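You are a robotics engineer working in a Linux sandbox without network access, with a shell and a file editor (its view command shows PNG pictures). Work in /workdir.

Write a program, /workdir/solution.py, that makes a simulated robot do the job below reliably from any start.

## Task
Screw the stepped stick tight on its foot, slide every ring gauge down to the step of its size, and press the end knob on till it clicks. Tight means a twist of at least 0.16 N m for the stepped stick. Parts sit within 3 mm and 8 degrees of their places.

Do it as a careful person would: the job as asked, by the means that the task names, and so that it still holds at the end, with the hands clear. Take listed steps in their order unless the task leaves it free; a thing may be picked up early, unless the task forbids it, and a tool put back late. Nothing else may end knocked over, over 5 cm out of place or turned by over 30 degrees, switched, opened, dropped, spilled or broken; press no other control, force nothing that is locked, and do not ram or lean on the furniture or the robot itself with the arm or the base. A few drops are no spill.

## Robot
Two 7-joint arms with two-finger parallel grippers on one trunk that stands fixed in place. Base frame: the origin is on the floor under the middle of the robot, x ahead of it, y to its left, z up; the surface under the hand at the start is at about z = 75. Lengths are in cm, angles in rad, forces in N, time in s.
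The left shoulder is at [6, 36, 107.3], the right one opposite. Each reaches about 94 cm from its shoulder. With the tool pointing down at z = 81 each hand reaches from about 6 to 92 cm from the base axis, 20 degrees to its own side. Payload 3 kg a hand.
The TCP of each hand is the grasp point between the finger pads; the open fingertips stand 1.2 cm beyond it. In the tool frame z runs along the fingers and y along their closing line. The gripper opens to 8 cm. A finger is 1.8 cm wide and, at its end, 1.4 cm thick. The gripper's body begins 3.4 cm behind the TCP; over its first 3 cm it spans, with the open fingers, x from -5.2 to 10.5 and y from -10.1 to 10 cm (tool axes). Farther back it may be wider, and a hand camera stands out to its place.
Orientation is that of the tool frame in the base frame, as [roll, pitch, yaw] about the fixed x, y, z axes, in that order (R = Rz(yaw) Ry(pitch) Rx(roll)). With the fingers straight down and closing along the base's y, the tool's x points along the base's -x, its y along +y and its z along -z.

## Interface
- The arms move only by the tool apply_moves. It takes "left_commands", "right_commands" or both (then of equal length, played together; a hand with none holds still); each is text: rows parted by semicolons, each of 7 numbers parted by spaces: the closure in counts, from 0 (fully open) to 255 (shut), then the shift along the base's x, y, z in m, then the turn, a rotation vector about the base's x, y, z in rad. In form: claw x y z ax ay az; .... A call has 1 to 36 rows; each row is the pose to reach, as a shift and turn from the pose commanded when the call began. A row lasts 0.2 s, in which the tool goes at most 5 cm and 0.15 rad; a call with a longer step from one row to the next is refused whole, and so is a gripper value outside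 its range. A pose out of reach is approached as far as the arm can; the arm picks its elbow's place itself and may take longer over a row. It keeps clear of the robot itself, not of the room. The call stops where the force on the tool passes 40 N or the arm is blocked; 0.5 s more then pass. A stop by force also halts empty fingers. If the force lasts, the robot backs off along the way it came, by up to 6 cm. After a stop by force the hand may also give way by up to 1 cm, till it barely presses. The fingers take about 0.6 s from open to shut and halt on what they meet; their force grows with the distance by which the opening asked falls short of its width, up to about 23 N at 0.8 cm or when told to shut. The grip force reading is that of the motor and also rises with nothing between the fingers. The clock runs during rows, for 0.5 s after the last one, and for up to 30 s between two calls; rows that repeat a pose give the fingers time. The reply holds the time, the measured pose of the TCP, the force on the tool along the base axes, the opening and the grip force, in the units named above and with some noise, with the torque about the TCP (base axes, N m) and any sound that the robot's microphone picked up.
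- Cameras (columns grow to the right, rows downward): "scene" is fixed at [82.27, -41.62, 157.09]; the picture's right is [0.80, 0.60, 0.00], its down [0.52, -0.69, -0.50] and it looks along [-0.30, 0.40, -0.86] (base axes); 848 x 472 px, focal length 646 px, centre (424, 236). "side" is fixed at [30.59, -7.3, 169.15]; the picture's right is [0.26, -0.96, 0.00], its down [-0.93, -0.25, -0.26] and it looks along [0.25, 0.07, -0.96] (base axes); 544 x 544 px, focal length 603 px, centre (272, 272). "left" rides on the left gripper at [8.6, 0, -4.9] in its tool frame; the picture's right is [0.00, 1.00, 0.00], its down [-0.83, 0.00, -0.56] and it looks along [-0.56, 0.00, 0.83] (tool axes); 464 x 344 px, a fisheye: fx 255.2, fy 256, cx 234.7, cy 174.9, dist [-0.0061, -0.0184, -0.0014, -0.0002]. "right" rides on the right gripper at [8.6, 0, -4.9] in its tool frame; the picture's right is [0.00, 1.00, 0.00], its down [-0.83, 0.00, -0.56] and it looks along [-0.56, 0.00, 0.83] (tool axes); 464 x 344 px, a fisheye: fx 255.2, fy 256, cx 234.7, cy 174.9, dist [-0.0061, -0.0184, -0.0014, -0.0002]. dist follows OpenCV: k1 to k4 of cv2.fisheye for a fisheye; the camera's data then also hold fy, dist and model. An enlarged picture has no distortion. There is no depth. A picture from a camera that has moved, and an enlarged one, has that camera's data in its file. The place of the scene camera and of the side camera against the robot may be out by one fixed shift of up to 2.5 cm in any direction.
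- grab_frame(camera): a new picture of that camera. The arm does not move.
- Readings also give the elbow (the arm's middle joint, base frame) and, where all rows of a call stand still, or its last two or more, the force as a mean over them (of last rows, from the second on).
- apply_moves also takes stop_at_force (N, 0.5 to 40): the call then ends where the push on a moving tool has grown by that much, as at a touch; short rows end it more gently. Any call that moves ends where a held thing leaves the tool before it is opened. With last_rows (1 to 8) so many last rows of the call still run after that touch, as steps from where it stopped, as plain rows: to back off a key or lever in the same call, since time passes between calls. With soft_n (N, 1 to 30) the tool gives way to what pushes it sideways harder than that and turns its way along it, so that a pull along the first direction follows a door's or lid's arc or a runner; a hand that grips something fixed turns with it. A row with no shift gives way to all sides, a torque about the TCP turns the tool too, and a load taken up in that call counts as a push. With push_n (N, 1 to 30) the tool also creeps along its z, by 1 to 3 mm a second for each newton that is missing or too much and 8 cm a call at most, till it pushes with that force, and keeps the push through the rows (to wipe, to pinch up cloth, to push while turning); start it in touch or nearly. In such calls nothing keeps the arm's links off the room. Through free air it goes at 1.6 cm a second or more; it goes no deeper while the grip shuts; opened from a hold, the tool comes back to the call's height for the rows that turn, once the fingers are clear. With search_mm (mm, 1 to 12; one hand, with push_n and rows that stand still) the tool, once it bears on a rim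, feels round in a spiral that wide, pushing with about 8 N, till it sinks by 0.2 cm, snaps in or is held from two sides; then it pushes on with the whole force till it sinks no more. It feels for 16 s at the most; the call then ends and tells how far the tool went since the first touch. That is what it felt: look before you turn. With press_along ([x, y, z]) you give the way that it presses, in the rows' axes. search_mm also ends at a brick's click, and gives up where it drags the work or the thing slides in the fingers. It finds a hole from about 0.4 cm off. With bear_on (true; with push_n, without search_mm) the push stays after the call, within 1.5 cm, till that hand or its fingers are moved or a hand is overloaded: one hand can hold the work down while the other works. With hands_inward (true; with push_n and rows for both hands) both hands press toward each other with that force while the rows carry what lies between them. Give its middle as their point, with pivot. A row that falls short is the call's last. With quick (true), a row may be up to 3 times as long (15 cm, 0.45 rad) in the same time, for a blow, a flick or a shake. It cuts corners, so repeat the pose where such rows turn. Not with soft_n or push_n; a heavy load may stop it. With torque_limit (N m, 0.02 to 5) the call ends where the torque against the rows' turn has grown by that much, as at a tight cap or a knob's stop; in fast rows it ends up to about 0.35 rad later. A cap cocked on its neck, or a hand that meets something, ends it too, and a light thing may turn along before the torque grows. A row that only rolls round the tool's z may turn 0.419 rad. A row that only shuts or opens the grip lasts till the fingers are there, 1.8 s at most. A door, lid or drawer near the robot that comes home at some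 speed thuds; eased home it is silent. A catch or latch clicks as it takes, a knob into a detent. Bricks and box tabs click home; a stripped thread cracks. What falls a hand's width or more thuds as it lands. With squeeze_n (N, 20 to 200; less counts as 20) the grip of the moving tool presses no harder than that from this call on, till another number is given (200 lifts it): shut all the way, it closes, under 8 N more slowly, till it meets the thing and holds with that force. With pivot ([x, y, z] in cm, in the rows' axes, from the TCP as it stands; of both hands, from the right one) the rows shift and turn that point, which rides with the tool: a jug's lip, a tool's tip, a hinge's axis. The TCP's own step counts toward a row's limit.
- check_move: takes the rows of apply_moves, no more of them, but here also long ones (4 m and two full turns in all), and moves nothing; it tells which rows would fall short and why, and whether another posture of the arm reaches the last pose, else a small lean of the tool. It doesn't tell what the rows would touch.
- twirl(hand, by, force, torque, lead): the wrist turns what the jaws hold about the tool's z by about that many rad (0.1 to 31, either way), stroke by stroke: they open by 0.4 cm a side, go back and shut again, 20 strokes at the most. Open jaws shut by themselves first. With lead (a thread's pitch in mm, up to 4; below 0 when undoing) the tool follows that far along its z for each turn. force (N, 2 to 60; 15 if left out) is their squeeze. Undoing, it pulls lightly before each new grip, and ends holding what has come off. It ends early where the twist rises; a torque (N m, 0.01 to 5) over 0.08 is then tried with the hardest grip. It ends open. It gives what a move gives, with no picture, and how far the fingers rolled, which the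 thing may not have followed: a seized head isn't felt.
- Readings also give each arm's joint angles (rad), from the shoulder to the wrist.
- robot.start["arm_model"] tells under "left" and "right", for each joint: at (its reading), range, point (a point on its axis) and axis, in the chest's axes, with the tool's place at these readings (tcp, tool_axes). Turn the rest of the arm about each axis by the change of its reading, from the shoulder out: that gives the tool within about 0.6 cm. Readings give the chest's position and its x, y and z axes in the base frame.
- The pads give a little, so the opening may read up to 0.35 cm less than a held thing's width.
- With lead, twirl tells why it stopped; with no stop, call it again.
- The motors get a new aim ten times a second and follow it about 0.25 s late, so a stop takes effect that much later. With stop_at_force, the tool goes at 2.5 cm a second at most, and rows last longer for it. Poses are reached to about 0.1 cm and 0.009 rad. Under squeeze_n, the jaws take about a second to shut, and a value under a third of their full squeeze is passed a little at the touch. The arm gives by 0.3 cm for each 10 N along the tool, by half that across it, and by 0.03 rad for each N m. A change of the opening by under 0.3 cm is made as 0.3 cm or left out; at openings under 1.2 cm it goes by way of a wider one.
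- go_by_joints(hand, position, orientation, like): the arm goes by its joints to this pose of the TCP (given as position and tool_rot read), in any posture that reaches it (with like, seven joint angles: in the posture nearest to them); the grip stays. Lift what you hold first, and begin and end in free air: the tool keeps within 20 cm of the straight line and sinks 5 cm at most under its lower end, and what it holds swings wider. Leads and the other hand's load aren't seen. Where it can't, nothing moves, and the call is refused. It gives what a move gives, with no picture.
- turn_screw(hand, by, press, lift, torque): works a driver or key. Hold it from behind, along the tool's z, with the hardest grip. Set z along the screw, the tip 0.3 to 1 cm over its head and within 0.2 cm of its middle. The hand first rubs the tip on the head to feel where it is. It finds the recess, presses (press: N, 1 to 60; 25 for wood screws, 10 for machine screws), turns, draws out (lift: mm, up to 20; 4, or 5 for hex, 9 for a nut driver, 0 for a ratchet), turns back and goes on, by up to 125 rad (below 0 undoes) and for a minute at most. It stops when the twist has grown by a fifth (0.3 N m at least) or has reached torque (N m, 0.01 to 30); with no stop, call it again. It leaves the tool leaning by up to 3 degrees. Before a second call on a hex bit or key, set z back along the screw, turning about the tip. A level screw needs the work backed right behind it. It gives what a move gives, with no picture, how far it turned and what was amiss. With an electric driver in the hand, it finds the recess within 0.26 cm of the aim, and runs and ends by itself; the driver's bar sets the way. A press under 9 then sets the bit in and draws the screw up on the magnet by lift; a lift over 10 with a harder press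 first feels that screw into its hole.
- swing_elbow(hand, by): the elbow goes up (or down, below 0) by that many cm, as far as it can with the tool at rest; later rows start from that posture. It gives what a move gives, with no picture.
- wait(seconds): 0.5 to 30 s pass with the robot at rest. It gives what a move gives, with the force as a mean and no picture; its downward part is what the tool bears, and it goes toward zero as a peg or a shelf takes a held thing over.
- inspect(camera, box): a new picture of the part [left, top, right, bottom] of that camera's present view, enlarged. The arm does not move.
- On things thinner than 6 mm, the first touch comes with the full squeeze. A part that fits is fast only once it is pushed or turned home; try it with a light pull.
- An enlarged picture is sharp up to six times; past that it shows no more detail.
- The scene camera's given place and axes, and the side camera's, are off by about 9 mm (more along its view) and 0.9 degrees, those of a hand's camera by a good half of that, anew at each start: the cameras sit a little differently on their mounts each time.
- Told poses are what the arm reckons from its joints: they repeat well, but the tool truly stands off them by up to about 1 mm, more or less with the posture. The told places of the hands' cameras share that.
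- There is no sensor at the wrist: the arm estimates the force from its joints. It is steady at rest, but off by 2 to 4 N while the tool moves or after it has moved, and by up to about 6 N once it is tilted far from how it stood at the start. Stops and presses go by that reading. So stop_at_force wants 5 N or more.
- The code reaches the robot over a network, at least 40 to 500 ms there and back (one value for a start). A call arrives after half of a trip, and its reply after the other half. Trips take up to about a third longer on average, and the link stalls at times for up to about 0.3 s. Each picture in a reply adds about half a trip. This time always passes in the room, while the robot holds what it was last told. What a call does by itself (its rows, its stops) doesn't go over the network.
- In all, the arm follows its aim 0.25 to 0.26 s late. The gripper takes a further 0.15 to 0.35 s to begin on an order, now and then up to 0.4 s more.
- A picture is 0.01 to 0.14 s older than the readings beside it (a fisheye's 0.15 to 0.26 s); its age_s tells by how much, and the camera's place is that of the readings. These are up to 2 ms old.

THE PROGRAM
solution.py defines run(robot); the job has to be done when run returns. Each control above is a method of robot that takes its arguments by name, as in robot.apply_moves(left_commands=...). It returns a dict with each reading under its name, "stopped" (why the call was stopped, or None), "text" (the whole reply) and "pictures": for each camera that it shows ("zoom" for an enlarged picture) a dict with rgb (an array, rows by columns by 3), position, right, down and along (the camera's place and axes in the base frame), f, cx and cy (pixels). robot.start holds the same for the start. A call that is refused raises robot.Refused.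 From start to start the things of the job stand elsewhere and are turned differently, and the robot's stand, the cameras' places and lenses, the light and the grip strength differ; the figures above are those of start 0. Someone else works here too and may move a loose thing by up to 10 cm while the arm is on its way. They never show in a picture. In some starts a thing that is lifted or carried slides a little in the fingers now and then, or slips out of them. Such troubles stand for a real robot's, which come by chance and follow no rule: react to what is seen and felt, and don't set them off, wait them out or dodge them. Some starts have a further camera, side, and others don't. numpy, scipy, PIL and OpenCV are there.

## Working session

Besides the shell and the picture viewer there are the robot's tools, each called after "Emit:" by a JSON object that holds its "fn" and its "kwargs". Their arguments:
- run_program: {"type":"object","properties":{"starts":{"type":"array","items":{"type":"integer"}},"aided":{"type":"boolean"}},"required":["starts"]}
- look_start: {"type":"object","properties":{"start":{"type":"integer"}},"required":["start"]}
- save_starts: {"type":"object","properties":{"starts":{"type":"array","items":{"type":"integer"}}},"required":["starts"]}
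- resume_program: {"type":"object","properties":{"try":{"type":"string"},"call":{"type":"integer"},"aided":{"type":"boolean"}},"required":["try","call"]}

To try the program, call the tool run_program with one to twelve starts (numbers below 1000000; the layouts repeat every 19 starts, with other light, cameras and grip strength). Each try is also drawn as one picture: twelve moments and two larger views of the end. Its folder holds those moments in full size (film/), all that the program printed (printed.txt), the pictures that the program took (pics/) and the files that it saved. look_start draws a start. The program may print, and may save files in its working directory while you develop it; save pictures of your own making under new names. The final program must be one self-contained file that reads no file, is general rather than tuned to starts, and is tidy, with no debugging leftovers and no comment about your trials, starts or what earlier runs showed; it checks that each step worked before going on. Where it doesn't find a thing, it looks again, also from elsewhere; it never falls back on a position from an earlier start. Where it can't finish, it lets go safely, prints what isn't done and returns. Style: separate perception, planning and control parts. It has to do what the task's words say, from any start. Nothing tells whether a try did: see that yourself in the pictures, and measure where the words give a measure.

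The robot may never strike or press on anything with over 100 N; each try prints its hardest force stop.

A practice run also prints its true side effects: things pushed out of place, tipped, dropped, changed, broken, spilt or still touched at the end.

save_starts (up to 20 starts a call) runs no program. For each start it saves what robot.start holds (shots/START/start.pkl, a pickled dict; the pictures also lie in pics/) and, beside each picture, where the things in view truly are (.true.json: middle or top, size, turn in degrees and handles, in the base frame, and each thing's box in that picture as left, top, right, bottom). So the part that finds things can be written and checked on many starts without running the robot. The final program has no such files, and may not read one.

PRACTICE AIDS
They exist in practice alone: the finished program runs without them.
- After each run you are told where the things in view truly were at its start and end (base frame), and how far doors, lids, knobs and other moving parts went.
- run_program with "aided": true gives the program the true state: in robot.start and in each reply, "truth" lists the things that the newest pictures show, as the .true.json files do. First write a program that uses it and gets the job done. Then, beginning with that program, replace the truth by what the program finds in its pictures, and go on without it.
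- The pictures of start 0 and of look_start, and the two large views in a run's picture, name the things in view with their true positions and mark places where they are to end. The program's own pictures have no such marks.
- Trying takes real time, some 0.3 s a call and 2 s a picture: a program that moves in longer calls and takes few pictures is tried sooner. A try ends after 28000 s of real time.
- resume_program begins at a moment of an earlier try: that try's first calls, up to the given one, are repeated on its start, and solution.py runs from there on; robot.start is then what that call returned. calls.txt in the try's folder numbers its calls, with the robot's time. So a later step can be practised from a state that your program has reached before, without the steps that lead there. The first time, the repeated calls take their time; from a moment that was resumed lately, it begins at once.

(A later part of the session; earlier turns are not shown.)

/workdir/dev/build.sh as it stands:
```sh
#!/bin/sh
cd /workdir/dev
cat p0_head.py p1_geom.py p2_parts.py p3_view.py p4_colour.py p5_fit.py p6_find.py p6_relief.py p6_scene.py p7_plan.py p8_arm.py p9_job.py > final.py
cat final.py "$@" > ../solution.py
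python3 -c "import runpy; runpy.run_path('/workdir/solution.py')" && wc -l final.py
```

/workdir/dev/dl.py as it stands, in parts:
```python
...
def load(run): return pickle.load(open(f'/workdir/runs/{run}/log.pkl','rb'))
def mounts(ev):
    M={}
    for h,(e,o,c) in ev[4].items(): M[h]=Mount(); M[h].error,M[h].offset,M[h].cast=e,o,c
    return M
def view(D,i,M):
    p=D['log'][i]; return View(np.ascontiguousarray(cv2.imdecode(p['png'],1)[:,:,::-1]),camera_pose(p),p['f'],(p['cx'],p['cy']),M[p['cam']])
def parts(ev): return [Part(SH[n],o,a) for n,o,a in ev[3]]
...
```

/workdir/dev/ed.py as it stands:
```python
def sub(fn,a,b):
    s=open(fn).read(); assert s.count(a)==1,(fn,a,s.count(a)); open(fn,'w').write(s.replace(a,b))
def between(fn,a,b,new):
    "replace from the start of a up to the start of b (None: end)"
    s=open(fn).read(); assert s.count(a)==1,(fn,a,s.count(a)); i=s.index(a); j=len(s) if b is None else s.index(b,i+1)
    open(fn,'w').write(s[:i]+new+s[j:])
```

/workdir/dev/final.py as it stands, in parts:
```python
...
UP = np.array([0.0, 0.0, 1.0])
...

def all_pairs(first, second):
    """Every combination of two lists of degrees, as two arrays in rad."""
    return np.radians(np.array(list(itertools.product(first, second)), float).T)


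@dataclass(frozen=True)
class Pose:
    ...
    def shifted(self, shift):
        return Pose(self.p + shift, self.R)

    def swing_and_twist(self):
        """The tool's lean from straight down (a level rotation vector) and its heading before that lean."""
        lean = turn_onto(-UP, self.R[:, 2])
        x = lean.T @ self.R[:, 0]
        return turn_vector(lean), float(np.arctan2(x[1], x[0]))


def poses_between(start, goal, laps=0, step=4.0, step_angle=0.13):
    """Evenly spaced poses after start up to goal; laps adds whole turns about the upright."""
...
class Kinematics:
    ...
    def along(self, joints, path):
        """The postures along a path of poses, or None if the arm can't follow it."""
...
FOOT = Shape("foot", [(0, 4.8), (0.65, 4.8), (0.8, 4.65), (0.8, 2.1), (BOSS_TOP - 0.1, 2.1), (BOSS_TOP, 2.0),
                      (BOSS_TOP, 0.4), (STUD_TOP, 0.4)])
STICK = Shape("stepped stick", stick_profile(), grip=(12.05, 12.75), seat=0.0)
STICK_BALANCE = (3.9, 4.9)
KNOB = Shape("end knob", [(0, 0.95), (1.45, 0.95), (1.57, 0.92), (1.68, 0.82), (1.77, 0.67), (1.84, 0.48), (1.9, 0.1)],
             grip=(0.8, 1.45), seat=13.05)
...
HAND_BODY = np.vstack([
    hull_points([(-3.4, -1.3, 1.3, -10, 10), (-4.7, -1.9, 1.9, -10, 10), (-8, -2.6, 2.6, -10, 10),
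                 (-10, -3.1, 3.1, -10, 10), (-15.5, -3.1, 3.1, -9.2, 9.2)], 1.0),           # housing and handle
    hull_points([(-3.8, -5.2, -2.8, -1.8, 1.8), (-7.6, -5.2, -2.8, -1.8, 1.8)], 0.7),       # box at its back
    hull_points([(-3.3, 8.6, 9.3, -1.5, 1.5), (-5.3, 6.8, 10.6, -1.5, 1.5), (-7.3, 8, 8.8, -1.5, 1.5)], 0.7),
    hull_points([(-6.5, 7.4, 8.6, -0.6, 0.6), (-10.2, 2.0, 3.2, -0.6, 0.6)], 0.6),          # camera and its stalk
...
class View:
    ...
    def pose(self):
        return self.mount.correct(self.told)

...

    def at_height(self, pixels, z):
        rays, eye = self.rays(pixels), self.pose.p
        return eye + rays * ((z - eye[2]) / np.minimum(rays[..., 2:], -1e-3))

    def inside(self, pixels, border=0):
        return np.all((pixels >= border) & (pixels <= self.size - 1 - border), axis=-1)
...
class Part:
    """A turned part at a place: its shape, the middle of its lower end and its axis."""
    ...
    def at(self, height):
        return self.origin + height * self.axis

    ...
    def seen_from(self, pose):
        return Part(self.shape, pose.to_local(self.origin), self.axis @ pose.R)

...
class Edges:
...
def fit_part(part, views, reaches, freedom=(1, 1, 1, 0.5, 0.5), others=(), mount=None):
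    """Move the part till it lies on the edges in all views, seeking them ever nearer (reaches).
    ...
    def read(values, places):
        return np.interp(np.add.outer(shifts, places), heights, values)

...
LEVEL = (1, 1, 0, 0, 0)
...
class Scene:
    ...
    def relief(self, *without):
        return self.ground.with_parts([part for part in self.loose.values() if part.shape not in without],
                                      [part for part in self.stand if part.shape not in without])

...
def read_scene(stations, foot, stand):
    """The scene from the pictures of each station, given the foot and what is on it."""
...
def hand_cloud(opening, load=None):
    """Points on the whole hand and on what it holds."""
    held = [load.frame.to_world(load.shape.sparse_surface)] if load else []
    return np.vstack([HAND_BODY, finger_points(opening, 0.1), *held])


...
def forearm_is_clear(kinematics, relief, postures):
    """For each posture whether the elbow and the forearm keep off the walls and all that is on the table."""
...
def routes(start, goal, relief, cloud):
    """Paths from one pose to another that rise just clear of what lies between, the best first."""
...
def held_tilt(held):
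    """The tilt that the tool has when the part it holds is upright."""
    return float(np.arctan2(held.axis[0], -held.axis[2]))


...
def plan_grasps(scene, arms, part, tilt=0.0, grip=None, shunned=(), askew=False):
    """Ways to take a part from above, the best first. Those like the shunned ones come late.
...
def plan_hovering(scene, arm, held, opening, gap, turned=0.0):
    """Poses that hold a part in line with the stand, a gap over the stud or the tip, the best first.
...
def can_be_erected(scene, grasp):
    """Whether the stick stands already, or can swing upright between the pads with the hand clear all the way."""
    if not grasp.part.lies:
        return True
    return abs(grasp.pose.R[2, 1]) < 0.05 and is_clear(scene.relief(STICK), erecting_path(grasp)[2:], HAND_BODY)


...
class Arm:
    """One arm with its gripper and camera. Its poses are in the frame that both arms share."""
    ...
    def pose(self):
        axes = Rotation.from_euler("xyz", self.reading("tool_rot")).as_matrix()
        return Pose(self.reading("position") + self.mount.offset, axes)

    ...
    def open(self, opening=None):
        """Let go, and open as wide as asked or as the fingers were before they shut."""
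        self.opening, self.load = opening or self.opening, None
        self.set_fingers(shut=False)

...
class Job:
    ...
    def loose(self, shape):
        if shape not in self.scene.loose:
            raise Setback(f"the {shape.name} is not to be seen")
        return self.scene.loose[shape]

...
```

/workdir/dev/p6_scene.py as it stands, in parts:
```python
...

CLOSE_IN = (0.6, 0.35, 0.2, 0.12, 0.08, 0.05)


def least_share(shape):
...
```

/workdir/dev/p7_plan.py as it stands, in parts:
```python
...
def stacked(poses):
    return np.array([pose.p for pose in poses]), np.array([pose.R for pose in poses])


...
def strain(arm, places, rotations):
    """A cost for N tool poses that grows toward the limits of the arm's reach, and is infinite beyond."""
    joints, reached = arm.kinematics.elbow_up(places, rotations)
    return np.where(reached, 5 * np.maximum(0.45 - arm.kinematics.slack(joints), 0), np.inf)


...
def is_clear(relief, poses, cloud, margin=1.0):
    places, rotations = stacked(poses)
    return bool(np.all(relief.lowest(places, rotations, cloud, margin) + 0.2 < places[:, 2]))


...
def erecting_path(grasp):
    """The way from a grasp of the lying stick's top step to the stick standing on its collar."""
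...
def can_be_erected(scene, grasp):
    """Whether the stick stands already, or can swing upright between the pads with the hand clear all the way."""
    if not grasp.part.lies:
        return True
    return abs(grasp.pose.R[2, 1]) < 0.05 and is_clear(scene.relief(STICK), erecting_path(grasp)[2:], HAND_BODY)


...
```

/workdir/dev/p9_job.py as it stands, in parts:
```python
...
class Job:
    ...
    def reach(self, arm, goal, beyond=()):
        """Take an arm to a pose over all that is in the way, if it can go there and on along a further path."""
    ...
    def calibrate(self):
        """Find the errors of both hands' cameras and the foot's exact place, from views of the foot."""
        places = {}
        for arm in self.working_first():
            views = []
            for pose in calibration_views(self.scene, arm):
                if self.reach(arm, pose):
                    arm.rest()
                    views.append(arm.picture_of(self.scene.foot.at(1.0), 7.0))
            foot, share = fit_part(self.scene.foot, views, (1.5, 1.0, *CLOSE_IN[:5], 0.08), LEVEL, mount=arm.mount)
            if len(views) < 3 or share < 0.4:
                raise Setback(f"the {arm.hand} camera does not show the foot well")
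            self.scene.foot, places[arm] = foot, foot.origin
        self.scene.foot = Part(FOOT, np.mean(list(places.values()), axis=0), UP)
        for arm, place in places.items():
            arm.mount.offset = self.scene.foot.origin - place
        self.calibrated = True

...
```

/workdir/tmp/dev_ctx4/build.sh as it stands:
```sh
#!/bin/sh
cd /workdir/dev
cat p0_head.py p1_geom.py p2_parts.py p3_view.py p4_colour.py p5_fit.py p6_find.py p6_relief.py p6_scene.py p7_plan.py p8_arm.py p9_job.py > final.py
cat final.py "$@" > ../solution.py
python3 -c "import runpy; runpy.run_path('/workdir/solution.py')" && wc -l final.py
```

```bash
cd /workdir/dev; cat > i3.py <<'E'
exec(open('dl.py').read())
D=load('049_start2108'); L=D['log']
ev=[e for e in D['ev'] if e[0]=='read_scene'][0]; M=mounts(ev)
st=[]
for lo,hi in((42,62),(62,79)):
    V=[view(D,i,M) for i in range(lo,hi)]; st.append((V[:5],V[5:]))
foot=Part(FOOT,np.array([70.51,-8.56,75.]),UP)
sc=read_scene(st,foot,[])
C=D['calls']
class R: start=D['start']
a=Arm(R,'right'); a.mount=M['right']
for i in range(199,208): print(i+1,C[i][0],C[i][2].get('right_position'),C[i][2].get('right_tool_rot'),C[i][2].get('right_joint angles'))
a.readings=C[205][2]
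e=[e for e in D['ev'] if e[0]=='find_in_hand'][0]
a.load=Part(STICK,parts(e)[-1].origin+2*UP,parts(e)[-1].axis).seen_from(a.pose); a.opening=2.3
sc.loose.pop(STICK)
pickle.dump((sc.ground.heights,),open('/workdir/tmp/i3.pkl','wb'))
rel,cloud=sc.relief(),hand_cloud(round(a.width,1),a.load)
print('clear now',forearm_is_clear(a.kinematics,rel,a.joints))
for g in plan_hovering(sc,a,a.load,a.opening,1.8):
    beyond=poses_between(g,g.shifted(-2.9*UP)); o='%.0f: '%np.degrees(g.swing_and_twist()[1])
    for path in routes(a.pose,g,rel,cloud):
        P=a.kinematics.along(a.joints,[*path,*beyond])
        o+=' | '+('unreach' if P is None else ''.join('.X'[int(not c)] for c in forearm_is_clear(a.kinematics,rel,P)))+' z%.0f'%max(p.p[2] for p in path)
    print(o)
E
python3 i3.py
```

```text
200 apply_moves [69.64, -11.45, 78.37] [-3.14, 0.002, -2.442] [0.6, 0.827, -0.264, 1.637, 0.295, 0.714, -0.503]
201 apply_moves [69.64, -11.45, 78.37] [-3.14, 0.002, -2.443] [0.6, 0.827, -0.264, 1.637, 0.295, 0.714, -0.503]
202 apply_moves [79.76, -3.03, 88.28] [3.136, 0.007, -2.435] [0.497, 1.278, -0.267, 0.511, 0.267, 1.363, -0.342]
203 wait [79.76, -3.03, 88.28] [3.136, 0.007, -2.435] [0.497, 1.278, -0.267, 0.511, 0.267, 1.363, -0.342]
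204 inspect None None None
205 inspect None None None
206 apply_moves [79.69, -3.12, 90.0] [3.136, 0.006, -2.435] [0.497, 1.255, -0.269, 0.51, 0.267, 1.391, -0.342]
207 wait [79.69, -3.11, 90.0] [3.136, 0.006, -2.435] [0.497, 1.255, -0.269, 0.51, 0.267, 1.391, -0.342]
208 apply_moves [79.77, -3.0, 88.26] [3.138, 0.007, -2.435] [0.489, 1.286, -0.241, 0.492, 0.243, 1.372, -0.335]
clear now [ True]
20:  | unreach z92 | unreach z92 | unreach z92 | unreach z92 | unreach z92 | unreach z92
10:  | unreach z92 | unreach z92 | unreach z92 | unreach z92 | unreach z92 | unreach z92
-0:  | unreach z92 | unreach z92 | unreach z92 | unreach z92 | unreach z92 | unreach z92
-10:  | unreach z92 | unreach z92 | unreach z92 | unreach z92 | unreach z92 | unreach z92
-20:  | unreach z92 | unreach z92 | unreach z92 | unreach z92 | unreach z92 | unreach z92
-30:  | unreach z92 | unreach z92 | unreach z92 | unreach z92 | unreach z92 | unreach z92
30:  | unreach z92 | unreach z92 | unreach z92 | unreach z92 | unreach z92 | unreach z92
-40:  | unreach z92 | unreach z92 | unreach z92 | unreach z92 | unreach z92 | unreach z92
```

```bash
cd /workdir/dev; python3 - <<'E'
from ed import *
sub('p9_job.py','''            foot, share = fit_part(self.scene.foot, views, (1.5, 1.0, *CLOSE_IN[:5], 0.08), LEVEL, mount=arm.mount)
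''','''            foot, share = fit_part(self.scene.foot, views, FROM_AFAR, LEVEL, mount=arm.mount)
''')
sub('p6_scene.py','''CLOSE_IN = (0.6, 0.35, 0.2, 0.12, 0.08, 0.05)
''','''CLOSE_IN = (0.6, 0.35, 0.2, 0.12, 0.08, 0.05)
FROM_AFAR = (2.2, 1.5, 1.5, 1.0, 1.0, 0.6, 0.35, 0.2, 0.12, 0.08, 0.08)
''')
sub('p7_plan.py','''    """Whether the stick stands already, or can swing upright between the pads with the hand clear all the way."""
    if not grasp.part.lies:
        return True
    return abs(grasp.pose.R[2, 1]) < 0.05 and is_clear(scene.relief(STICK), erecting_path(grasp)[2:], HAND_BODY)
''','''    """Whether the stick stands already, or can swing upright between the pads with the hand clear and in reach."""
    if not grasp.part.lies:
        return True
    path = erecting_path(grasp)
    return (abs(grasp.pose.R[2, 1]) < 0.05 and is_clear(scene.relief(STICK), path[2:], HAND_BODY)
            and np.isfinite(strain(grasp.arm, *stacked([path[-1].shifted(5.0 * UP)]))[0]))
''')
E
cat > i4.py <<'E'
exec(open('dl.py').read())
for run in [r for r in sorted(os.listdir('/workdir/runs')) if r[:3]>='039' and os.path.exists(f'/workdir/runs/{r}/log.pkl')]:
    D=load(run); C=[c for c in D['calls'] if 't' in c[2]]
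    o=run+' (%d)'%(int(run.split('start')[1])%19)
    for h in('left','right'):
        q=np.array([c[2][h+'_joint angles'][3] for c in C]); k=q.argmin()
        if q[k]<0.9: o+=' %s %.2f at %s t%.0f'%(h,q[k],np.round(C[k][2][h+'_position']),C[k][2]['t'])
    print(o)
E
python3 i4.py; cat t_plan.py | head -50
```

```text
039_start57 (0)
039_start59 (2)
039_start60 (3)
039_start64 (7)
040_start58 (1)
040_start61 (4)
040_start62 (5)
040_start63 (6)
041_start190008 (8)
041_start380009 (9)
041_start570010 (10)
041_start760011 (11)
042_start190013 (13)
042_start380014 (14)
042_start570015 (15)
042_start950012 (12)
043_start190016 (16)
043_start380009 (9)
043_start380017 (17) right 0.89 at [79. -8. 76.] t198
043_start950012 (12)
044_start570000 (0)
044_start570001 (1)
044_start570002 (2)
044_start570003 (3)
045_start570004 (4)
045_start570005 (5) left 0.59 at [71. -8. 87.] t105
045_start570006 (6)
045_start570007 (7)
046_start570008 (8)
046_start760005 (5)
046_start760006 (6)
046_start760010 (10)
047_start570011 (11)
047_start570013 (13)
047_start570014 (14)
047_start570018 (18)
049_start2108 (18) right 0.37 at [80. -3. 93.] t282
049_start2200 (15)
049_start2276 (15)
049_start570018 (18) right 0.44 at [80. -3. 89.] t202
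import os; os.environ['OMP_NUM_THREADS']=os.environ['OPENBLAS_NUM_THREADS']='1'
from ds import *
exec(open('p8_arm.py').read())
from multiprocessing import Pool
cv2.setNumThreads(1)
def scene_of(s):
    D=pickle.load(open(RUNS[s]+'/log.pkl','rb')); T=D['truth']; F=np.array(T['crucible']['centre'])+[0.9,-36.8,0]; F[2]=75
    class R: start=D['start']
    arms=[Arm(R,h) for h in('left','right')]; foot=Part(FOOT,F,UP)
    ground=Relief(np.load(f'../tmp/ground{s}.npy')).with_parts([foot])
    loose={sh:(lambda p: flat_on(ground,p) if p.tilt<0.02 else p)(Part(sh,*x)) for sh,x in zip(LOOSE,pickle.load(open(f'../tmp/parts{s}.pkl','rb')))}
    return Scene(foot,ground,loose,[]),arms
def d(g): return f"{g.arm.hand[0]}{np.degrees(g.pose.swing_and_twist()[1]):.0f}/{np.degrees(held_tilt(g.held)):.0f} c{g.cost:.1f}"
def one(s):
    sc,arms=scene_of(s); t=time.time(); line=f'{s:2d} '
    G=[g for g in plan_grasps(sc,arms,sc.loose[STICK])[:12] if can_be_erected(sc,g)]
    line+='stick '+(d(G[0]) if G else 'NO '+str([d(g) for g in plan_grasps(sc,arms,sc.loose[STICK],grip=STICK_BALANCE)[:1]]))
    P=plan_tightening(sc,arms); line+=' tight '+(f"{P[0][0].hand[0]}{np.degrees(P[0][1][0].swing_and_twist()[1]):.0f}x{len(P[0][1])}" if P else 'NO')
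    built=replace(sc,loose={k:v for k,v in sc.loose.items() if k is not STICK},stand=[sc.place_of(STICK)])
    for sh in LOOSE[1:]:
        p=sc.loose[sh]; G=plan_grasps(built,arms,p,best_tilt(sh)); ok=[g for g in G[:10] if can_be_seated(built,g)]
        line+=f' |{sh.name[:3]}'+(f'({sc.off_foot(p):.0f})' if sc.off_foot(p)<12 else '')+' '
        if ok: line+=d(ok[0])+(f' d{seating(built,ok[0].held,ok[0].opening,np.zeros(1))[2][0]:.1f}' if sh in RINGS[:3] else '')
        else:
            line+=('RELOC '+d(G[0]) if G else 'NONE')
            G=plan_grasps(sc,arms,p); line+=' early '+(d(G[0]) if G else 'NONE!!')
        built.stand=built.stand+[sc.place_of(sh)]; del built.loose[sh]
    return line+' %.0fs'%(time.time()-t)
if __name__=='__main__':
    for line in Pool(2).imap(one,[int(a) for a in sys.argv[1:]] or sorted(RUNS)): print(line)
```

```bash
cd /workdir/dev; sed -n 1,22p ../runs/049_start570018/trace.txt | cut -c1-200; cat > i5.py <<'E'
exec(open('i3.py').read().split("C=D['calls']")[0])
class R: start=D['start']
arms=[Arm(R,h) for h in('left','right')]
sc.loose.pop(KNOB)
def d(g): return f"{g.arm.hand[0]}{np.degrees(g.pose.swing_and_twist()[1]):.0f}/{np.degrees(held_tilt(g.held)):.0f} c{g.cost:.1f}"
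s=sc.loose[STICK]; print(s.origin,s.at(13.9))
for g in plan_grasps(sc,arms,s)[:16]:
    e=erecting_path(g)[-1]
    print(d(g),can_be_erected(sc,g),e.p,[strain(g.arm,*stacked([e.shifted(h*UP)]))[0].round(2) for h in(0,2,5)],is_clear(sc.relief(STICK), erecting_path(g)[2:], HAND_BODY))
print([d(g) for g in plan_grasps(sc,arms,s,grip=STICK_BALANCE)[:8]])
E
python3 i5.py
```

```text
    0 #0 survey 
   23 #26 take_posture left [ 0.68 -0.36 -0.35] -> [ 0.37 -0.34 -0.07] at [ 55.  22. 116.]
  119 #101    calibrate [(array([ 0.03,  0.31, -0.17, -0.  , -0.  , -0.  ]), array([0.06, 0.03, 0.  ])), (array([-0.49,  0.64,  0.92,  0.  , -0.01, -0.01]), array([-0.06, -0.03,  0.  ]))]
  119 #101    read_scene p45 foot [70.49 -8.51 75.  ] step [74.  -7.7 77.3] 85; blue [ 52.8 -27.2  75.4] 0; oran [79.5  1.7 75.4] 0; gree [ 65.3 -16.9  76.4] 0; purp [59.  -5.4 75.4] 0; yell [ 75.4 -3
  119 #101 mount_stick 
  119 #101 put_aside end knob
  163 #108    find_again p46 end kn 0.47 moved[-0.11  0.03  0.  ] tilt 0.0 err[-0.16  0.04 -0.15] tilt 0/10
  170 #111    take right h-20 t-0 c0.3 w1.80 z77.32
  176 #115      down 2.04 of 2.00  F [-0.9  0.6  2.1] over -14.64
  179 #118    find_again p47 end kn 0.77 moved[ 0.45 -0.04  0.  ] tilt 0.0 err[ 0.   -0.03  0.05] tilt 0/0
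  179 #118 mount_stick 
  190 #122    find_again p48 steppe 0.51 moved[ 0.01 -0.09  0.02] tilt 85.0 err[-0.05 -0.01  0.14] tilt 85/85
  197 #125    take right h-140 t85 c0.6 w1.09 z78.48
  203 #129    find_in_hand p50 steppe 0.67 moved[ 0.59  0.32 -0.27] tilt 4.7 err[-0.03 -0.06  0.03] tilt 5/5
  213 #135    find_in_hand p52 steppe 0.65 moved[ 0.24  0.01 -0.01] tilt 0.2 err[ 0.1  -0.01  0.09] tilt 0/0
  213 #135    axis_as_seen p52 [0.02 0.02 0.  ]
  216 #139    find_in_hand p54 steppe 0.66 moved[-0.02 -0.02  0.01] tilt 0.2 err[-0.   -0.    0.12] tilt 0/0
  216 #139    axis_as_seen p54 [0.01 0.01 0.  ]
  220 #141      down 1.76 of 2.39 TOUCH F [-0.8  1.4 -0.6] over 0.63
  222 #142 screw_stick 
  230 #146    stick_on_foot p55 0.5095035858405623
  236 #150      down 3.49 of 3.50  F [-0.8  1.1  1.9] 
[79.35 -3.34 76.66] [ 68.77 -12.28  77.88]
r-140/85 c0.6 False [80.25 -2.57 87.99] [np.float64(inf), np.float64(inf), np.float64(inf)] True
r-139/85 c0.7 False [80.25 -2.58 87.99] [np.float64(inf), np.float64(inf), np.float64(inf)] True
r-140/85 c0.7 False [80.25 -2.57 87.99] [np.float64(inf), np.float64(inf), np.float64(inf)] True
r42/-85 c0.9 False [80.3  -2.63 88.24] [np.float64(inf), np.float64(inf), np.float64(inf)] True
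r-139/85 c0.9 False [80.26 -2.59 88.04] [np.float64(inf), np.float64(inf), np.float64(inf)] True
r-141/85 c0.9 False [80.25 -2.57 87.99] [np.float64(inf), np.float64(inf), np.float64(inf)] True
r-140/85 c0.9 False [80.25 -2.57 87.99] [np.float64(inf), np.float64(inf), np.float64(inf)] True
r-140/85 c0.9 False [80.25 -2.57 87.99] [np.float64(inf), np.float64(inf), np.float64(inf)] True
r-138/85 c1.1 False [80.3  -2.63 88.24] [np.float64(inf), np.float64(inf), np.float64(inf)] True
r-141/85 c1.1 False [80.25 -2.57 87.99] [np.float64(inf), np.float64(inf), np.float64(inf)] True
r-139/85 c1.1 False [80.25 -2.58 87.99] [np.float64(inf), np.float64(inf), np.float64(inf)] True
r-139/85 c1.1 False [80.25 -2.58 87.99] [np.float64(inf), np.float64(inf), np.float64(inf)] True
r-140/97 c1.1 False [80.25 -2.57 87.99] [np.float64(inf), np.float64(inf), np.float64(inf)] True
r-140/85 c1.1 False [80.25 -2.57 87.99] [np.float64(inf), np.float64(inf), np.float64(inf)] True
r-140/85 c1.1 False [80.25 -2.57 87.99] [np.float64(inf), np.float64(inf), np.float64(inf)] True
r41/-85 c1.1 False [80.26 -2.59 88.04] [np.float64(inf), np.float64(inf), np.float64(inf)] True
['r-140/85 c0.6', 'r-139/85 c0.7', 'r-140/85 c0.7', 'r-139/85 c0.9', 'r-141/85 c0.9', 'r42/-85 c1.0', 'r-138/85 c1.1', 'r42/-85 c1.1']
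```

```bash
cd /workdir/dev; ./build.sh wrap.py
```

```text
2324 final.py
```

Emit:
{"fn": "run_program", "kwargs": {"starts": [2108,570018], "aided": true}}

```text
start 2108: the program ran to its end; ended at 851 s after 391 calls; force stops 0; side effects: none; picture: runs/050_start2108/film.png
truly, at the start (base frame, cm): blue ring gauge middle [52.9, -27.1, 75.4], turned 31.0 degrees; orange ring gauge middle [79.5, 1.6, 75.4], turned 4.0 degrees; green ring gauge middle [65.3, -16.9, 76.4], turned 29.0 degrees; purple ring gauge middle [59.1, -5.3, 75.4], turned -164.0 degrees; yellow ring gauge middle [75.4, -31.8, 76.4], turned -156.0 degrees; red ring gauge middle [64.6, -0.4, 75.4], turned 105.0 degrees; teal ring gauge middle [72.8, -40.8, 75.4], turned -94.0 degrees; stepped stick middle [74.0, -7.7, 77.2], turned -38.0 degrees; end knob middle [67.6, -5.6, 76.9], turned 27.0 degrees; stick board middle [68.5, 8.5, 76.0], turned -90.0 degrees; crucible carriage middle [60.0, 28.0, 75.9], turned -93.0 degrees
truly, at the end (base frame, cm): blue ring gauge middle [70.5, -8.5, 78.9], turned -28.0 degrees; orange ring gauge middle [70.5, -8.5, 80.4], turned 4.0 degrees; green ring gauge middle [70.5, -8.5, 82.0], turned 42.0 degrees; purple ring gauge middle [70.5, -8.5, 83.6], turned -155.0 degrees; yellow ring gauge middle [70.5, -8.5, 85.2], turned 164.0 degrees; red ring gauge middle [70.5, -8.5, 86.8], turned 154.0 degrees; teal ring gauge middle [70.5, -8.5, 88.4], turned -117.0 degrees; stepped stick middle [70.5, -8.5, 83.6], turned 175.0 degrees; end knob middle [70.5, -8.5, 90.6], turned 28.0 degrees
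Done: the stick is tight, and the rings and the knob are on.

start 570018: the program ran to its end; ended at 938 s after 437 calls; force stops 0; side effects: none; picture: runs/050_start570018/film.png
truly, at the start (base frame, cm): blue ring gauge middle [52.9, -27.1, 75.4], turned 31.0 degrees; orange ring gauge middle [79.5, 1.6, 75.4], turned 4.0 degrees; green ring gauge middle [65.3, -16.9, 76.4], turned 29.0 degrees; purple ring gauge middle [59.1, -5.3, 75.4], turned -164.0 degrees; yellow ring gauge middle [75.4, -31.8, 76.4], turned -156.0 degrees; red ring gauge middle [64.6, -0.4, 75.4], turned 105.0 degrees; teal ring gauge middle [72.8, -40.8, 75.4], turned -94.0 degrees; stepped stick middle [74.0, -7.7, 77.2], turned -38.0 degrees; end knob middle [67.6, -5.6, 76.9], turned 27.0 degrees; stick board middle [68.5, 8.5, 76.0], turned -90.0 degrees; crucible carriage middle [60.0, 28.0, 75.9], turned -93.0 degrees
truly, at the end (base frame, cm): blue ring gauge middle [70.5, -8.5, 78.9], turned -38.0 degrees; orange ring gauge middle [70.5, -8.5, 80.4], turned -2.0 degrees; green ring gauge middle [70.5, -8.5, 82.0], turned 48.0 degrees; purple ring gauge middle [70.5, -8.5, 83.6], turned -154.0 degrees; yellow ring gauge middle [70.5, -8.5, 85.2], turned 175.0 degrees; red ring gauge middle [70.5, -8.5, 86.8], turned 62.0 degrees; teal ring gauge middle [70.5, -8.5, 88.4], turned -121.0 degrees; stepped stick middle [70.5, -8.5, 83.6], turned 176.0 degrees; end knob middle [70.5, -8.5, 90.6], turned 28.0 degrees
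Setback: the teal ring gauge is not where it was.
Done: the stick is tight, and the rings and the knob are on.
```

```bash
cd /workdir/dev; for r in 050_start2108 050_start570018; do sed -n 1,26p ../runs/$r/trace.txt | cut -c1-170; done
```

```text
    0 #0 survey 
   23 #26 take_posture left [ 0.64 -0.38 -0.32] -> [ 0.35 -0.36 -0.05] at [ 54.  23. 116.]
  114 #100    calibrate [(array([ 0.28, -0.19,  0.27, -0.01, -0.  , -0.  ]), array([ 0.04, -0.04,  0.  ])), (array([ 1.09, -0.39,  0.22,  0.01, -0.  ,  0.  ]), array([-0.
  114 #100    read_scene p44 foot [70.5  -8.56 75.  ] step [74.1 -7.8 77.3] 85; blue [ 52.9 -27.4  75.4] 0; oran [79.5  1.6 75.4] 0; gree [ 65.3 -16.9  76.4] 0; purp [59.
  114 #100 mount_stick 
  114 #100 put_aside end knob
  155 #108    find_again p45 end kn 0.47 moved[-0.69  0.29  1.03] tilt 93.5 err[ 0.22 -0.08 -0.13] tilt 93/10
  155 #108    take None
  155 #108 mount_stick 
  155 #108 put_aside end knob
  166 #113    find_again p46 end kn 0.44 moved[ 0.84 -0.36 -1.04] tilt 0.0 err[ 0.15 -0.16 -0.16] tilt 0/10
  166 #113    take None
  166 #113 mount_stick 
  166 #113 put_aside end knob
  177 #118    find_again p47 end kn 0.50 moved[-0.4   0.18  0.  ] tilt 0.0 err[-0.25  0.02 -0.16] tilt 0/10
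  177 #118    take None
  177 #118 mount_stick 
  177 #118 put_aside end knob
  182 #122    find_again p48 end kn 0.60 moved[ 0.02 -0.02  0.  ] tilt 0.0 err[-0.23  0.   -0.16] tilt 0/10
  188 #125    take right h-10 t-0 c0.2 w1.79 z77.17
  194 #129      down 2.03 of 2.00  F [ 1.5 -1.5  0.3] over -14.61
  197 #132    find_again p49 end kn 0.79 moved[ 0.27 -0.16  0.  ] tilt 0.0 err[0.01 0.02 0.05] tilt 0/0
  197 #132 mount_stick 
  197 #132 put_aside stepped stick
  207 #136    find_again p50 steppe 0.64 moved[-0.03 -0.01  0.01] tilt 85.0 err[-0.01 -0.01  0.07] tilt 85/85
  214 #139    take right h-140 t85 c0.6 w2.07 z77.36
    0 #0 survey 
   23 #26 take_posture left [ 0.69 -0.36 -0.36] -> [ 0.37 -0.34 -0.07] at [ 55.  22. 116.]
  118 #100    calibrate [(array([ 0.02,  0.31, -0.18, -0.  , -0.  , -0.  ]), array([0.05, 0.03, 0.  ])), (array([-0.51,  0.63,  0.94, -0.  , -0.01, -0.01]), array([-0.05,
  118 #100    read_scene p44 foot [70.49 -8.51 75.  ] step [74.  -7.7 77.3] 85; blue [ 52.8 -27.2  75.4] 0; oran [79.4  1.6 75.4] 0; gree [ 65.2 -17.   76.4] 0; purp [59.
  118 #100 mount_stick 
  118 #100 put_aside end knob
  158 #107    find_again p45 end kn 0.49 moved[-0.08  0.07  0.  ] tilt 0.0 err[-0.17  0.03 -0.15] tilt 0/10
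  164 #110    take right h-20 t0 c0.3 w1.80 z77.27
  170 #114      down 2.03 of 2.00  F [-1.5  0.7  2.6] over -14.54
  173 #117    find_again p46 end kn 0.71 moved[ 0.22 -0.    0.  ] tilt 0.0 err[-0.02 -0.02  0.05] tilt 0/0
  173 #117 mount_stick 
  173 #117 put_aside stepped stick
  184 #121    find_again p47 steppe 0.72 moved[ 0.06 -0.06  0.01] tilt 85.0 err[-0.03 -0.01  0.09] tilt 85/85
  190 #124    take right h-140 t85 c0.6 w2.07 z77.37
  197 #128      down 1.97 of 2.00  F [-2.5  1.3  0.3] over 0.14
  201 #131    find_again p48 steppe 0.62 moved[-0.19 -0.2  -0.01] tilt 96.0 err[-0.03  0.   -0.01] tilt 96/96
  201 #131 mount_stick 
  206 #135    find_again p49 steppe 0.60 moved[ 0.01  0.03 -0.01] tilt 96.0 err[ 0.1  -0.11 -0.02] tilt 96/96
  212 #138    take right h-140 t96 c0.9 w1.09 z76.40
  219 #142    find_in_hand p51 steppe 0.68 moved[-0.05 -0.5  -0.22] tilt 1.4 err[-0.02 -0.    0.08] tilt 1/1
  230 #149    find_in_hand p53 steppe 0.67 moved[ 0.16 -0.05 -0.04] tilt 0.6 err[0.06 0.06 0.02] tilt 1/1
  230 #149    axis_as_seen p53 [0.   0.01 0.  ]
  235 #151      down 1.77 of 2.34 TOUCH F [-2.3  0.5 -0.5] over 0.57
  236 #152 screw_stick 
  244 #156    stick_on_foot p54 0.49742746624073675
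  250 #160      down 3.54 of 3.50  F [-0.4  1.4  0.2] 
```

```bash
cd /workdir/dev; ./build.sh; awk 'length>120' ../solution.py | wc -l; python3 -m pyflakes ../solution.py 2>&1 | head; python3 - <<'E'
import re,ast
s=open('/workdir/solution.py').read()
t=ast.parse(s)
names=set()
for n in ast.walk(t):
    if isinstance(n,(ast.FunctionDef,ast.ClassDef)): names.add(n.name)
for n in t.body:
    if isinstance(n,ast.Assign):
        for x in ast.walk(n):
            if isinstance(x,ast.Name) and isinstance(x.ctx,ast.Store): names.add(x.id)
print([n for n in names if len(re.findall(r'\b'+n+r'\b',s))<2])
print(re.findall(r'.*(?:truth|open\(|pickle|start \d|trial).*',s)[:40])
E
cp ../solution.py /workdir/dev/candidate_A.py; cat p6_find.py
```

```text
2324 final.py
0
python3.13: No module named pyflakes
['all_pairs', 'at_height']
['    def open(self, opening=None):', '        arm.open()', '        arm.open(max(arm.opening, 4.0))', '        arm.open(grasp.opening)', '        arm.open()', '        arm.open()', '            arm.open()', '        arm.open(3.0)', '        arm.open()', '        arm.open(COLLAR_OPENING)', '            arm.open()', '            arm.open()', '            arm.open(opening)', '            arm.open()', '            arm.open()', '        arm.open()']

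# ======================================================================================================
# Perception: finding things on the table
# ======================================================================================================

class Grid:
    """Cells over the table: rows run along x, columns along y."""

    CORNER, EXTENT = np.array([24.0, -78.0]), np.array([82.0, 156.0])

    def __init__(self, scale):
        self.scale = scale
        self.shape = tuple((self.EXTENT * scale).astype(int))

    def pixel_of(self, points):
        return ((np.asarray(points)[..., :2] - self.CORNER) * self.scale)[..., ::-1]

    def point_at(self, pixels, height=0.0):
        flat = np.asarray(pixels, float)[..., ::-1] / self.scale + self.CORNER
        return np.concatenate([flat, np.full(flat.shape[:-1] + (1,), TABLE + height)], axis=-1)

    def points(self, height=0.0):
        return self.point_at(np.moveaxis(np.indices(self.shape)[::-1], 0, -1), height)

    def disc(self, radius):
        size = 2 * round(radius * self.scale) + 1
        return cv2.getStructuringElement(cv2.MORPH_ELLIPSE, (size, size))


class Overview:
    """The pictures from one station, laid out on the table's plane. The later ones cover the earlier."""

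    grid = Grid(8)

    def __init__(self, views):
        self.mount, self.eye, self.maps = views[0].mount, views[0].pose.p, {}
        self.rgb = np.zeros(self.grid.shape + (3,), np.float32)
        points = self.grid.points()
        for view in views:
            pixels = view.project(points)
            seen = view.inside(pixels, 2)
            self.rgb[seen] = sample(view.rgb, pixels[seen]) * (USUAL_BRIGHTNESS / table_brightness(view))

    def pixel_of(self, points):
        """Where points above the table show."""
        rays = points - self.eye
        return self.grid.pixel_of(self.eye + rays * (TABLE - self.eye[2]) / rays[..., 2:])

    def point_at(self, pixel, height):
        """The point at a height above the table that shows at a pixel."""
        below = self.grid.point_at(pixel)
        return below + (self.eye - below) * height / (self.eye[2] - TABLE)


def dilated(mask, disc):
    return cv2.dilate(mask.astype(np.uint8), disc) > 0


def eroded(mask, disc):
    return cv2.erode(mask.astype(np.uint8), disc) > 0


def blobs(mask, least):
    """The pixels of each patch of a mask that has at least so many, the largest first."""
    _, labels, stats, _ = cv2.connectedComponentsWithStats(mask.astype(np.uint8))
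    found = [np.argwhere(labels[top:top + height, left:left + width] == k)[:, ::-1] + (left, top)
             for k, (left, top, width, height, area) in enumerate(stats) if k and area >= least]
    return sorted(found, key=len, reverse=True)


def peaks(score, least, apart, count):
    """The best pixels of a score map, so far apart."""
    score, found = np.array(score, np.float32), []
    while len(found) < count and score.max() > least:
        found.append(cv2.minMaxLoc(score)[3])
        cv2.circle(score, found[-1], int(apart), least - 1.0, -1)
    return found


def mean_between(image, inner, outer):
    """For each pixel of an overview's map the mean over the band between two radii about it."""
    reach = int(outer * Overview.grid.scale)
    radius = np.hypot(*np.mgrid[-reach:reach + 1, -reach:reach + 1]) / Overview.grid.scale
    band = ((radius >= inner) & (radius <= outer)).astype(np.float32)
    return cv2.filter2D(image.astype(np.float32), -1, band / band.sum())


@once_per_view
def on_table(overview):
    """Where the table shows, or something small that lies on it."""
    wood = eroded(looks_wooden(overview) > 0.5, overview.grid.disc(0.25))
    labels = ndimage.label(wood)[0]
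    table = labels == np.argmax(np.bincount(labels[wood], minlength=2))
    bridged = dilated(table, overview.grid.disc(2.5))
    bridged[[0, -1]] = bridged[:, [0, -1]] = False
    return eroded(ndimage.binary_fill_holes(bridged), overview.grid.disc(2.2))


def guess_foot(overviews):
    """The dark disc with wood around it."""
    scores = [mean_between(looks_dark(o), 0, 4.5) * mean_between(looks_wooden(o), 5.3, 6.5) * on_table(o)
              for o in overviews]
    overview, score = max(zip(overviews, scores), key=lambda pair: pair[1].max())
    for pixel in peaks(score, 0.35, 1, 1):
        return Part(FOOT, overview.point_at(pixel, 0.5) - 0.5 * UP, UP)
    return None


def guess_ring(overview, ring):
    grid, found = overview.grid, []
    tinted = (has_tint_of(overview, ring) > 0.5) & on_table(overview)
    joined = eroded(dilated(tinted, grid.disc(0.4)), grid.disc(0.4))
    for pixels in blobs(joined, 0.35 * grid.scale ** 2):
        centre, radius = cv2.minEnclosingCircle(pixels.astype(np.float32))
        if 0.55 * ring.radius < radius / grid.scale < ring.radius + 1.0:
            found.append(Part.around(ring, overview.point_at(centre, 0.7), UP))
    return found[:2]


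def standing_out(image, radius):
    """By how much a spot of this radius is higher in a map than nearly all that is around it."""
    patch = mean_between(image, 0, 0.4)
    steps = (circle(radius + 1.0, 12)[:, :2] * Overview.grid.scale).astype(int)
    return mean_between(image, 0, radius) - np.sort([np.roll(patch, step, axis=(0, 1)) for step in steps], axis=0)[-3]


def over_foot(overview, foot, rim):
    places = np.moveaxis(np.indices(overview.grid.shape)[::-1], 0, -1)
    return np.linalg.norm(places - overview.pixel_of(foot.at(0.5)), axis=-1) < (FOOT.radius + rim) * overview.grid.scale


def guess_knob(overview, foot):
    """Small dark grey spots. Over the foot, which is dark too, spots that are darker still."""
    apart = 2.5 * overview.grid.scale
    alone = standing_out(looks_dark(overview), 0.85) * on_table(overview)
    darker = standing_out(-np.log(np.clip(lightness(overview), 0.15, 1.0)), 0.85) * over_foot(overview, foot, 1.5)
    darker *= mean_between(looks_dark(overview), 0, 0.85) > 0.75
    return [Part.around(KNOB, overview.point_at(pixel, height), UP)
            for score, least, height in ((alone, 0.25, 1.0), (darker, 0.12, 1.6))
            for pixel in peaks(score, least, apart, 2)]


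def guess_lying_stick(overview, foot):
    """Grey tapering streaks. Over the foot, which is grey too, only what is bright counts."""
    grey = ramp(off_wood(overview)[0], 0.08, 0.2) * ramp(np.linalg.norm(tint(overview), axis=-1), 0.38, 0.28)
    grey *= ramp(lightness(overview) - 0.7 * over_foot(overview, foot, 0.6), 0.4, 0.7)
    coarse = Grid(overview.grid.scale // 2)
    grey, allowed = (cv2.resize(m.astype(np.float32), coarse.shape[::-1], interpolation=cv2.INTER_AREA)
                     for m in (grey, on_table(overview)))
    x, y = np.mgrid[-9 * coarse.scale:9 * coarse.scale + 1, -9 * coarse.scale:9 * coarse.scale + 1] / coarse.scale
    headings, scores = np.radians(np.arange(0, 360, 6)), []
    for heading in headings:
        height = x * np.cos(heading) + y * np.sin(heading) + STICK.length / 2
        outside = np.abs(y * np.cos(heading) - x * np.sin(heading)) - np.interp(height, *STICK.profile.T)
        outside = np.maximum(outside, np.abs(height - STICK.length / 2) - STICK.length / 2)
        body, around = outside < 0, (outside > 0.4) & (outside < 1.6)
        scores.append(cv2.filter2D(grey, -1, (body / body.sum() - 1.3 * around / around.sum()).astype(np.float32)))
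    best = np.argmax(scores, axis=0)
    return [Part.around(STICK, overview.point_at(2 * np.array(pixel) + 0.5, 1.5), level(headings[best[pixel[::-1]]]))
            for pixel in peaks(np.max(scores, axis=0) * allowed, 0.15, 6 * coarse.scale, 2)]


def guess_standing_stick(overview):
    """The bright top of the collar, with the bright tip where it would show."""
    grid, metal = Grid(4), looks_metal(overview)
    collar, tip = (sample(cv2.dilate(np.maximum(standing_out(metal, radius), 0), overview.grid.disc(leeway)),
                          overview.pixel_of(grid.points(height)))
                   for radius, leeway, height in ((1.6, 0.0, COLLAR), (0.7, 0.8, 13.4)))
    allowed = sample(on_table(overview).astype(np.float32), overview.pixel_of(grid.points()))
    return [Part(STICK, grid.point_at(pixel), UP) for pixel in peaks(collar * tip * allowed, 0.08, 3 * grid.scale, 1)]


def guess(overview, shape, foot):
    """Rough places where a loose part may be, the likeliest first."""
    if shape is STICK:
        return guess_lying_stick(overview, foot) + guess_standing_stick(overview)
    return guess_knob(overview, foot) if shape is KNOB else guess_ring(overview, shape)


def sharpest_views(views, point, radius):
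    """For each place of a camera the view that shows a ball about a point largest."""
    best = {}
    for view in sorted(views, key=lambda view: view.focal):
        if view.inside(view.project(point), radius * view.scale_at(point)):
            best[tuple(np.round(view.told.p))] = view
    return list(best.values())


SETTLING = (0.9, 0.6, 0.35, 0.2, 0.12, 0.08)
EASING = (0.3, 0.25, 0.2, 0.15, 0.12, 0.1, 0.08)
LEVEL = (1, 1, 0, 0, 0)
LOWEST_PROP = 0.68

# Tilt (degrees) and height of the middle of the lying stick, with either end on the table or on something low.
STICK_RESTS = [(96, 1.2), (90, 1.65), (101, 1.7), (85, 2.2), (96, 2.2)]


def lying_stick(rough, tilt, height):
    axis = np.sin(np.radians(tilt)) * unit(rough.axis * (1, 1, 0)) + np.cos(np.radians(tilt)) * UP
    return Part.around(STICK, np.append(rough.middle[:2], TABLE + height), axis)


def is_borne(stick, ground):
    """Whether a lying stick just touches the known ground on both sides of its point of balance."""
    heights = np.linspace(0.1, STICK.length - 0.1, 60)
    line = stick.at(heights[:, None])
    gaps = line[:, 2] - np.interp(heights, *STICK.profile.T) - ground.top_under(line, 0.0)
    return all(abs(gaps[side].min()) < 0.3 for side in (heights < STICK_BALANCE[0], heights > STICK_BALANCE[1]))


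def settle_stick(rough, views, others):
    """The lying stick fitted to the views at its height and tilt, and how well it fits."""
    stick, _ = fit_part(rough, views, SETTLING[:3], (1, 1, 0, 0.2, 0), others)
    stick, _ = slide_to_shoulders(stick, views, 2.4)
    stick, share = fit_part(stick, views, SETTLING[2:], (1, 1, 0, 0.2, 0), others)
    stick, plainness = slide_to_shoulders(stick, views, 0.8)
    return stick, np.sqrt(share * plainness)


def reaches_into(knob, other):
    """Whether the knob would lie partly within another part, or in its bore."""
    x, y, z = other.frame.to_local(knob.middle)
    return -0.4 < z < other.shape.length + 0.4 and np.hypot(x, y) < other.shape.radius_at(z) + 0.6


def settle(rough, views, others, freedom):
    """A ring or the knob fitted to the views, and how well it fits. Shadows nearby easily lead the knob astray."""
    if rough.shape is not KNOB:
        return fit_part(rough, views, SETTLING, freedom, others)
    knob, share = best_of(fit_part(rough, views, reaches, freedom, others) for reaches in (SETTLING, EASING))
    if any(reaches_into(knob, other) for other in others):
        return knob, 0.0
    top = knob.middle + 0.8 * UP + circle(0.45, 8)
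    return knob, share * np.mean([sample(looks_black(view), view.project(top)) for view in views])


def flat_on(ground, part):
    """A part stood upright on what lies under it."""
    top = np.median(ground.top_under(part.middle + circle(0.8 * part.shape.radius, 12), 0.0))
    return Part(part.shape, np.append(part.middle[:2], top), UP)


def underside(part):
    return part.frame.to_world(part.shape.sparse_surface)[:, 2].min()


def resting_at(height, part):
    return replace(part, origin=part.origin + (height - underside(part)) * UP)


def grounded(part):
    """A part put right on the table, if it is too low to lie on anything else."""
    return resting_at(TABLE, part) if underside(part) < TABLE + 0.45 else part


def is_sunk(part, ground):
    """Whether a good share of a part would lie within the ground."""
    points = part.frame.to_world(part.shape.sparse_surface)
    return np.mean(points[:, 2] < ground.top_under(points, 0.0) - 0.25) > 0.15


def other_ways_to_lie(rough):
    """How else a ring or the knob may lie about a rough place."""
    lift, leans = (0.0, [(0, 1), (94, 10)]) if rough.shape is KNOB else (0.2, [(0, 1), (30, 6), (60, 6), (88, 7)])
    return [Part.around(rough.shape, rough.middle + lift * UP, turn(np.radians(lean) * way) @ UP)
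            for lean, count in leans for way in circle(1.0, count)]


def best_of(fits):
    return max(fits, key=lambda fit: fit[1], default=(None, 0.0))


def fit_near(rough, views, ground, others):
    """How a part lies near a rough place, and how well that fits the views."""
    views = sharpest_views(views, rough.middle, rough.shape.length / 2 + 1.0)
    if not views:
        return rough, 0.0
    if rough.shape is STICK and rough.lies:
        fits = [settle_stick(lying_stick(rough, *rest), views, others) for rest in STICK_RESTS]
        return best_of((stick, share if is_borne(stick, ground) else 0.8 * share) for stick, share in fits)
    flat = rough
    for _ in range(2):
        flat, share = settle(flat_on(ground, flat), views, others, LEVEL)
    if share > 0.75 or rough.shape is STICK:
        return flat, share
    fits = [settle(way, views, others, (1, 1, 1, 0.5, 0.5)) for way in other_ways_to_lie(rough)]
    other, better = best_of((part, 0.0 if is_sunk(grounded(part), ground) else fit) for part, fit in fits)
    propped = other.lies or 2 * other.shape.radius * np.sin(other.tilt) > LOWEST_PROP
    differs = propped or other.middle[2] > flat.middle[2] + 0.5
    return (grounded(other), better) if differs and better > share + 0.08 else (flat, share)


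def locate(roughs, views, ground, others):
    """The place near any of the rough ones where a part fits the views best, and how well it fits."""
    return best_of(fit_near(rough, views, ground, others) for k, rough in enumerate(roughs)
                   if all(np.linalg.norm(rough.origin - earlier.origin) > 0.6 for earlier in roughs[:k]))
```

```bash
cd /workdir/dev; python3 - <<'E'
from ed import *
sub('p1_geom.py','''def all_pairs(first, second):
    """Every combination of two lists of degrees, as two arrays in rad."""
    return np.radians(np.array(list(itertools.product(first, second)), float).T)


''','')
sub('p3_view.py','''    def at_height(self, pixels, z):
        rays, eye = self.rays(pixels), self.pose.p
        return eye + rays * ((z - eye[2]) / np.minimum(rays[..., 2:], -1e-3))

''','')
E
cat > unused.py <<'E'
import re,ast
s=open('/workdir/solution.py').read()
t=ast.parse(s)
defs=set(); uses=set()
for n in ast.walk(t):
    if isinstance(n,(ast.FunctionDef,ast.ClassDef)): defs.add(n.name)
    if isinstance(n,(ast.Import,ast.ImportFrom)): defs|={(a.asname or a.name) for a in n.names}
    if isinstance(n,ast.Name): (defs if isinstance(n.ctx,ast.Store) else uses).add(n.id)
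    if isinstance(n,ast.Attribute): (defs if isinstance(n.ctx,ast.Store) else uses).add(n.attr)
print('unused',sorted(defs-uses))
for f in ast.walk(t):
    if isinstance(f,ast.FunctionDef):
        L={n.id for n in ast.walk(f) if isinstance(n,ast.Name) and isinstance(n.ctx,ast.Load)}
        S={n.id for n in ast.walk(f) if isinstance(n,ast.Name) and isinstance(n.ctx,ast.Store)}|{a.arg for a in f.args.args}
        u=S-L-{'_','self'}
        if u: print(f.name,u)
E
./build.sh; python3 unused.py; grep -n "\.rays(\|field" final.py
```

```text
2315 final.py
unused ['_', '__init__', 'field', 'run']
step_strength {'shape'}
groove_strength {'shape'}
entry_height {'scene'}
elbow_up {'axes'}
9:from dataclasses import dataclass, field, replace
```

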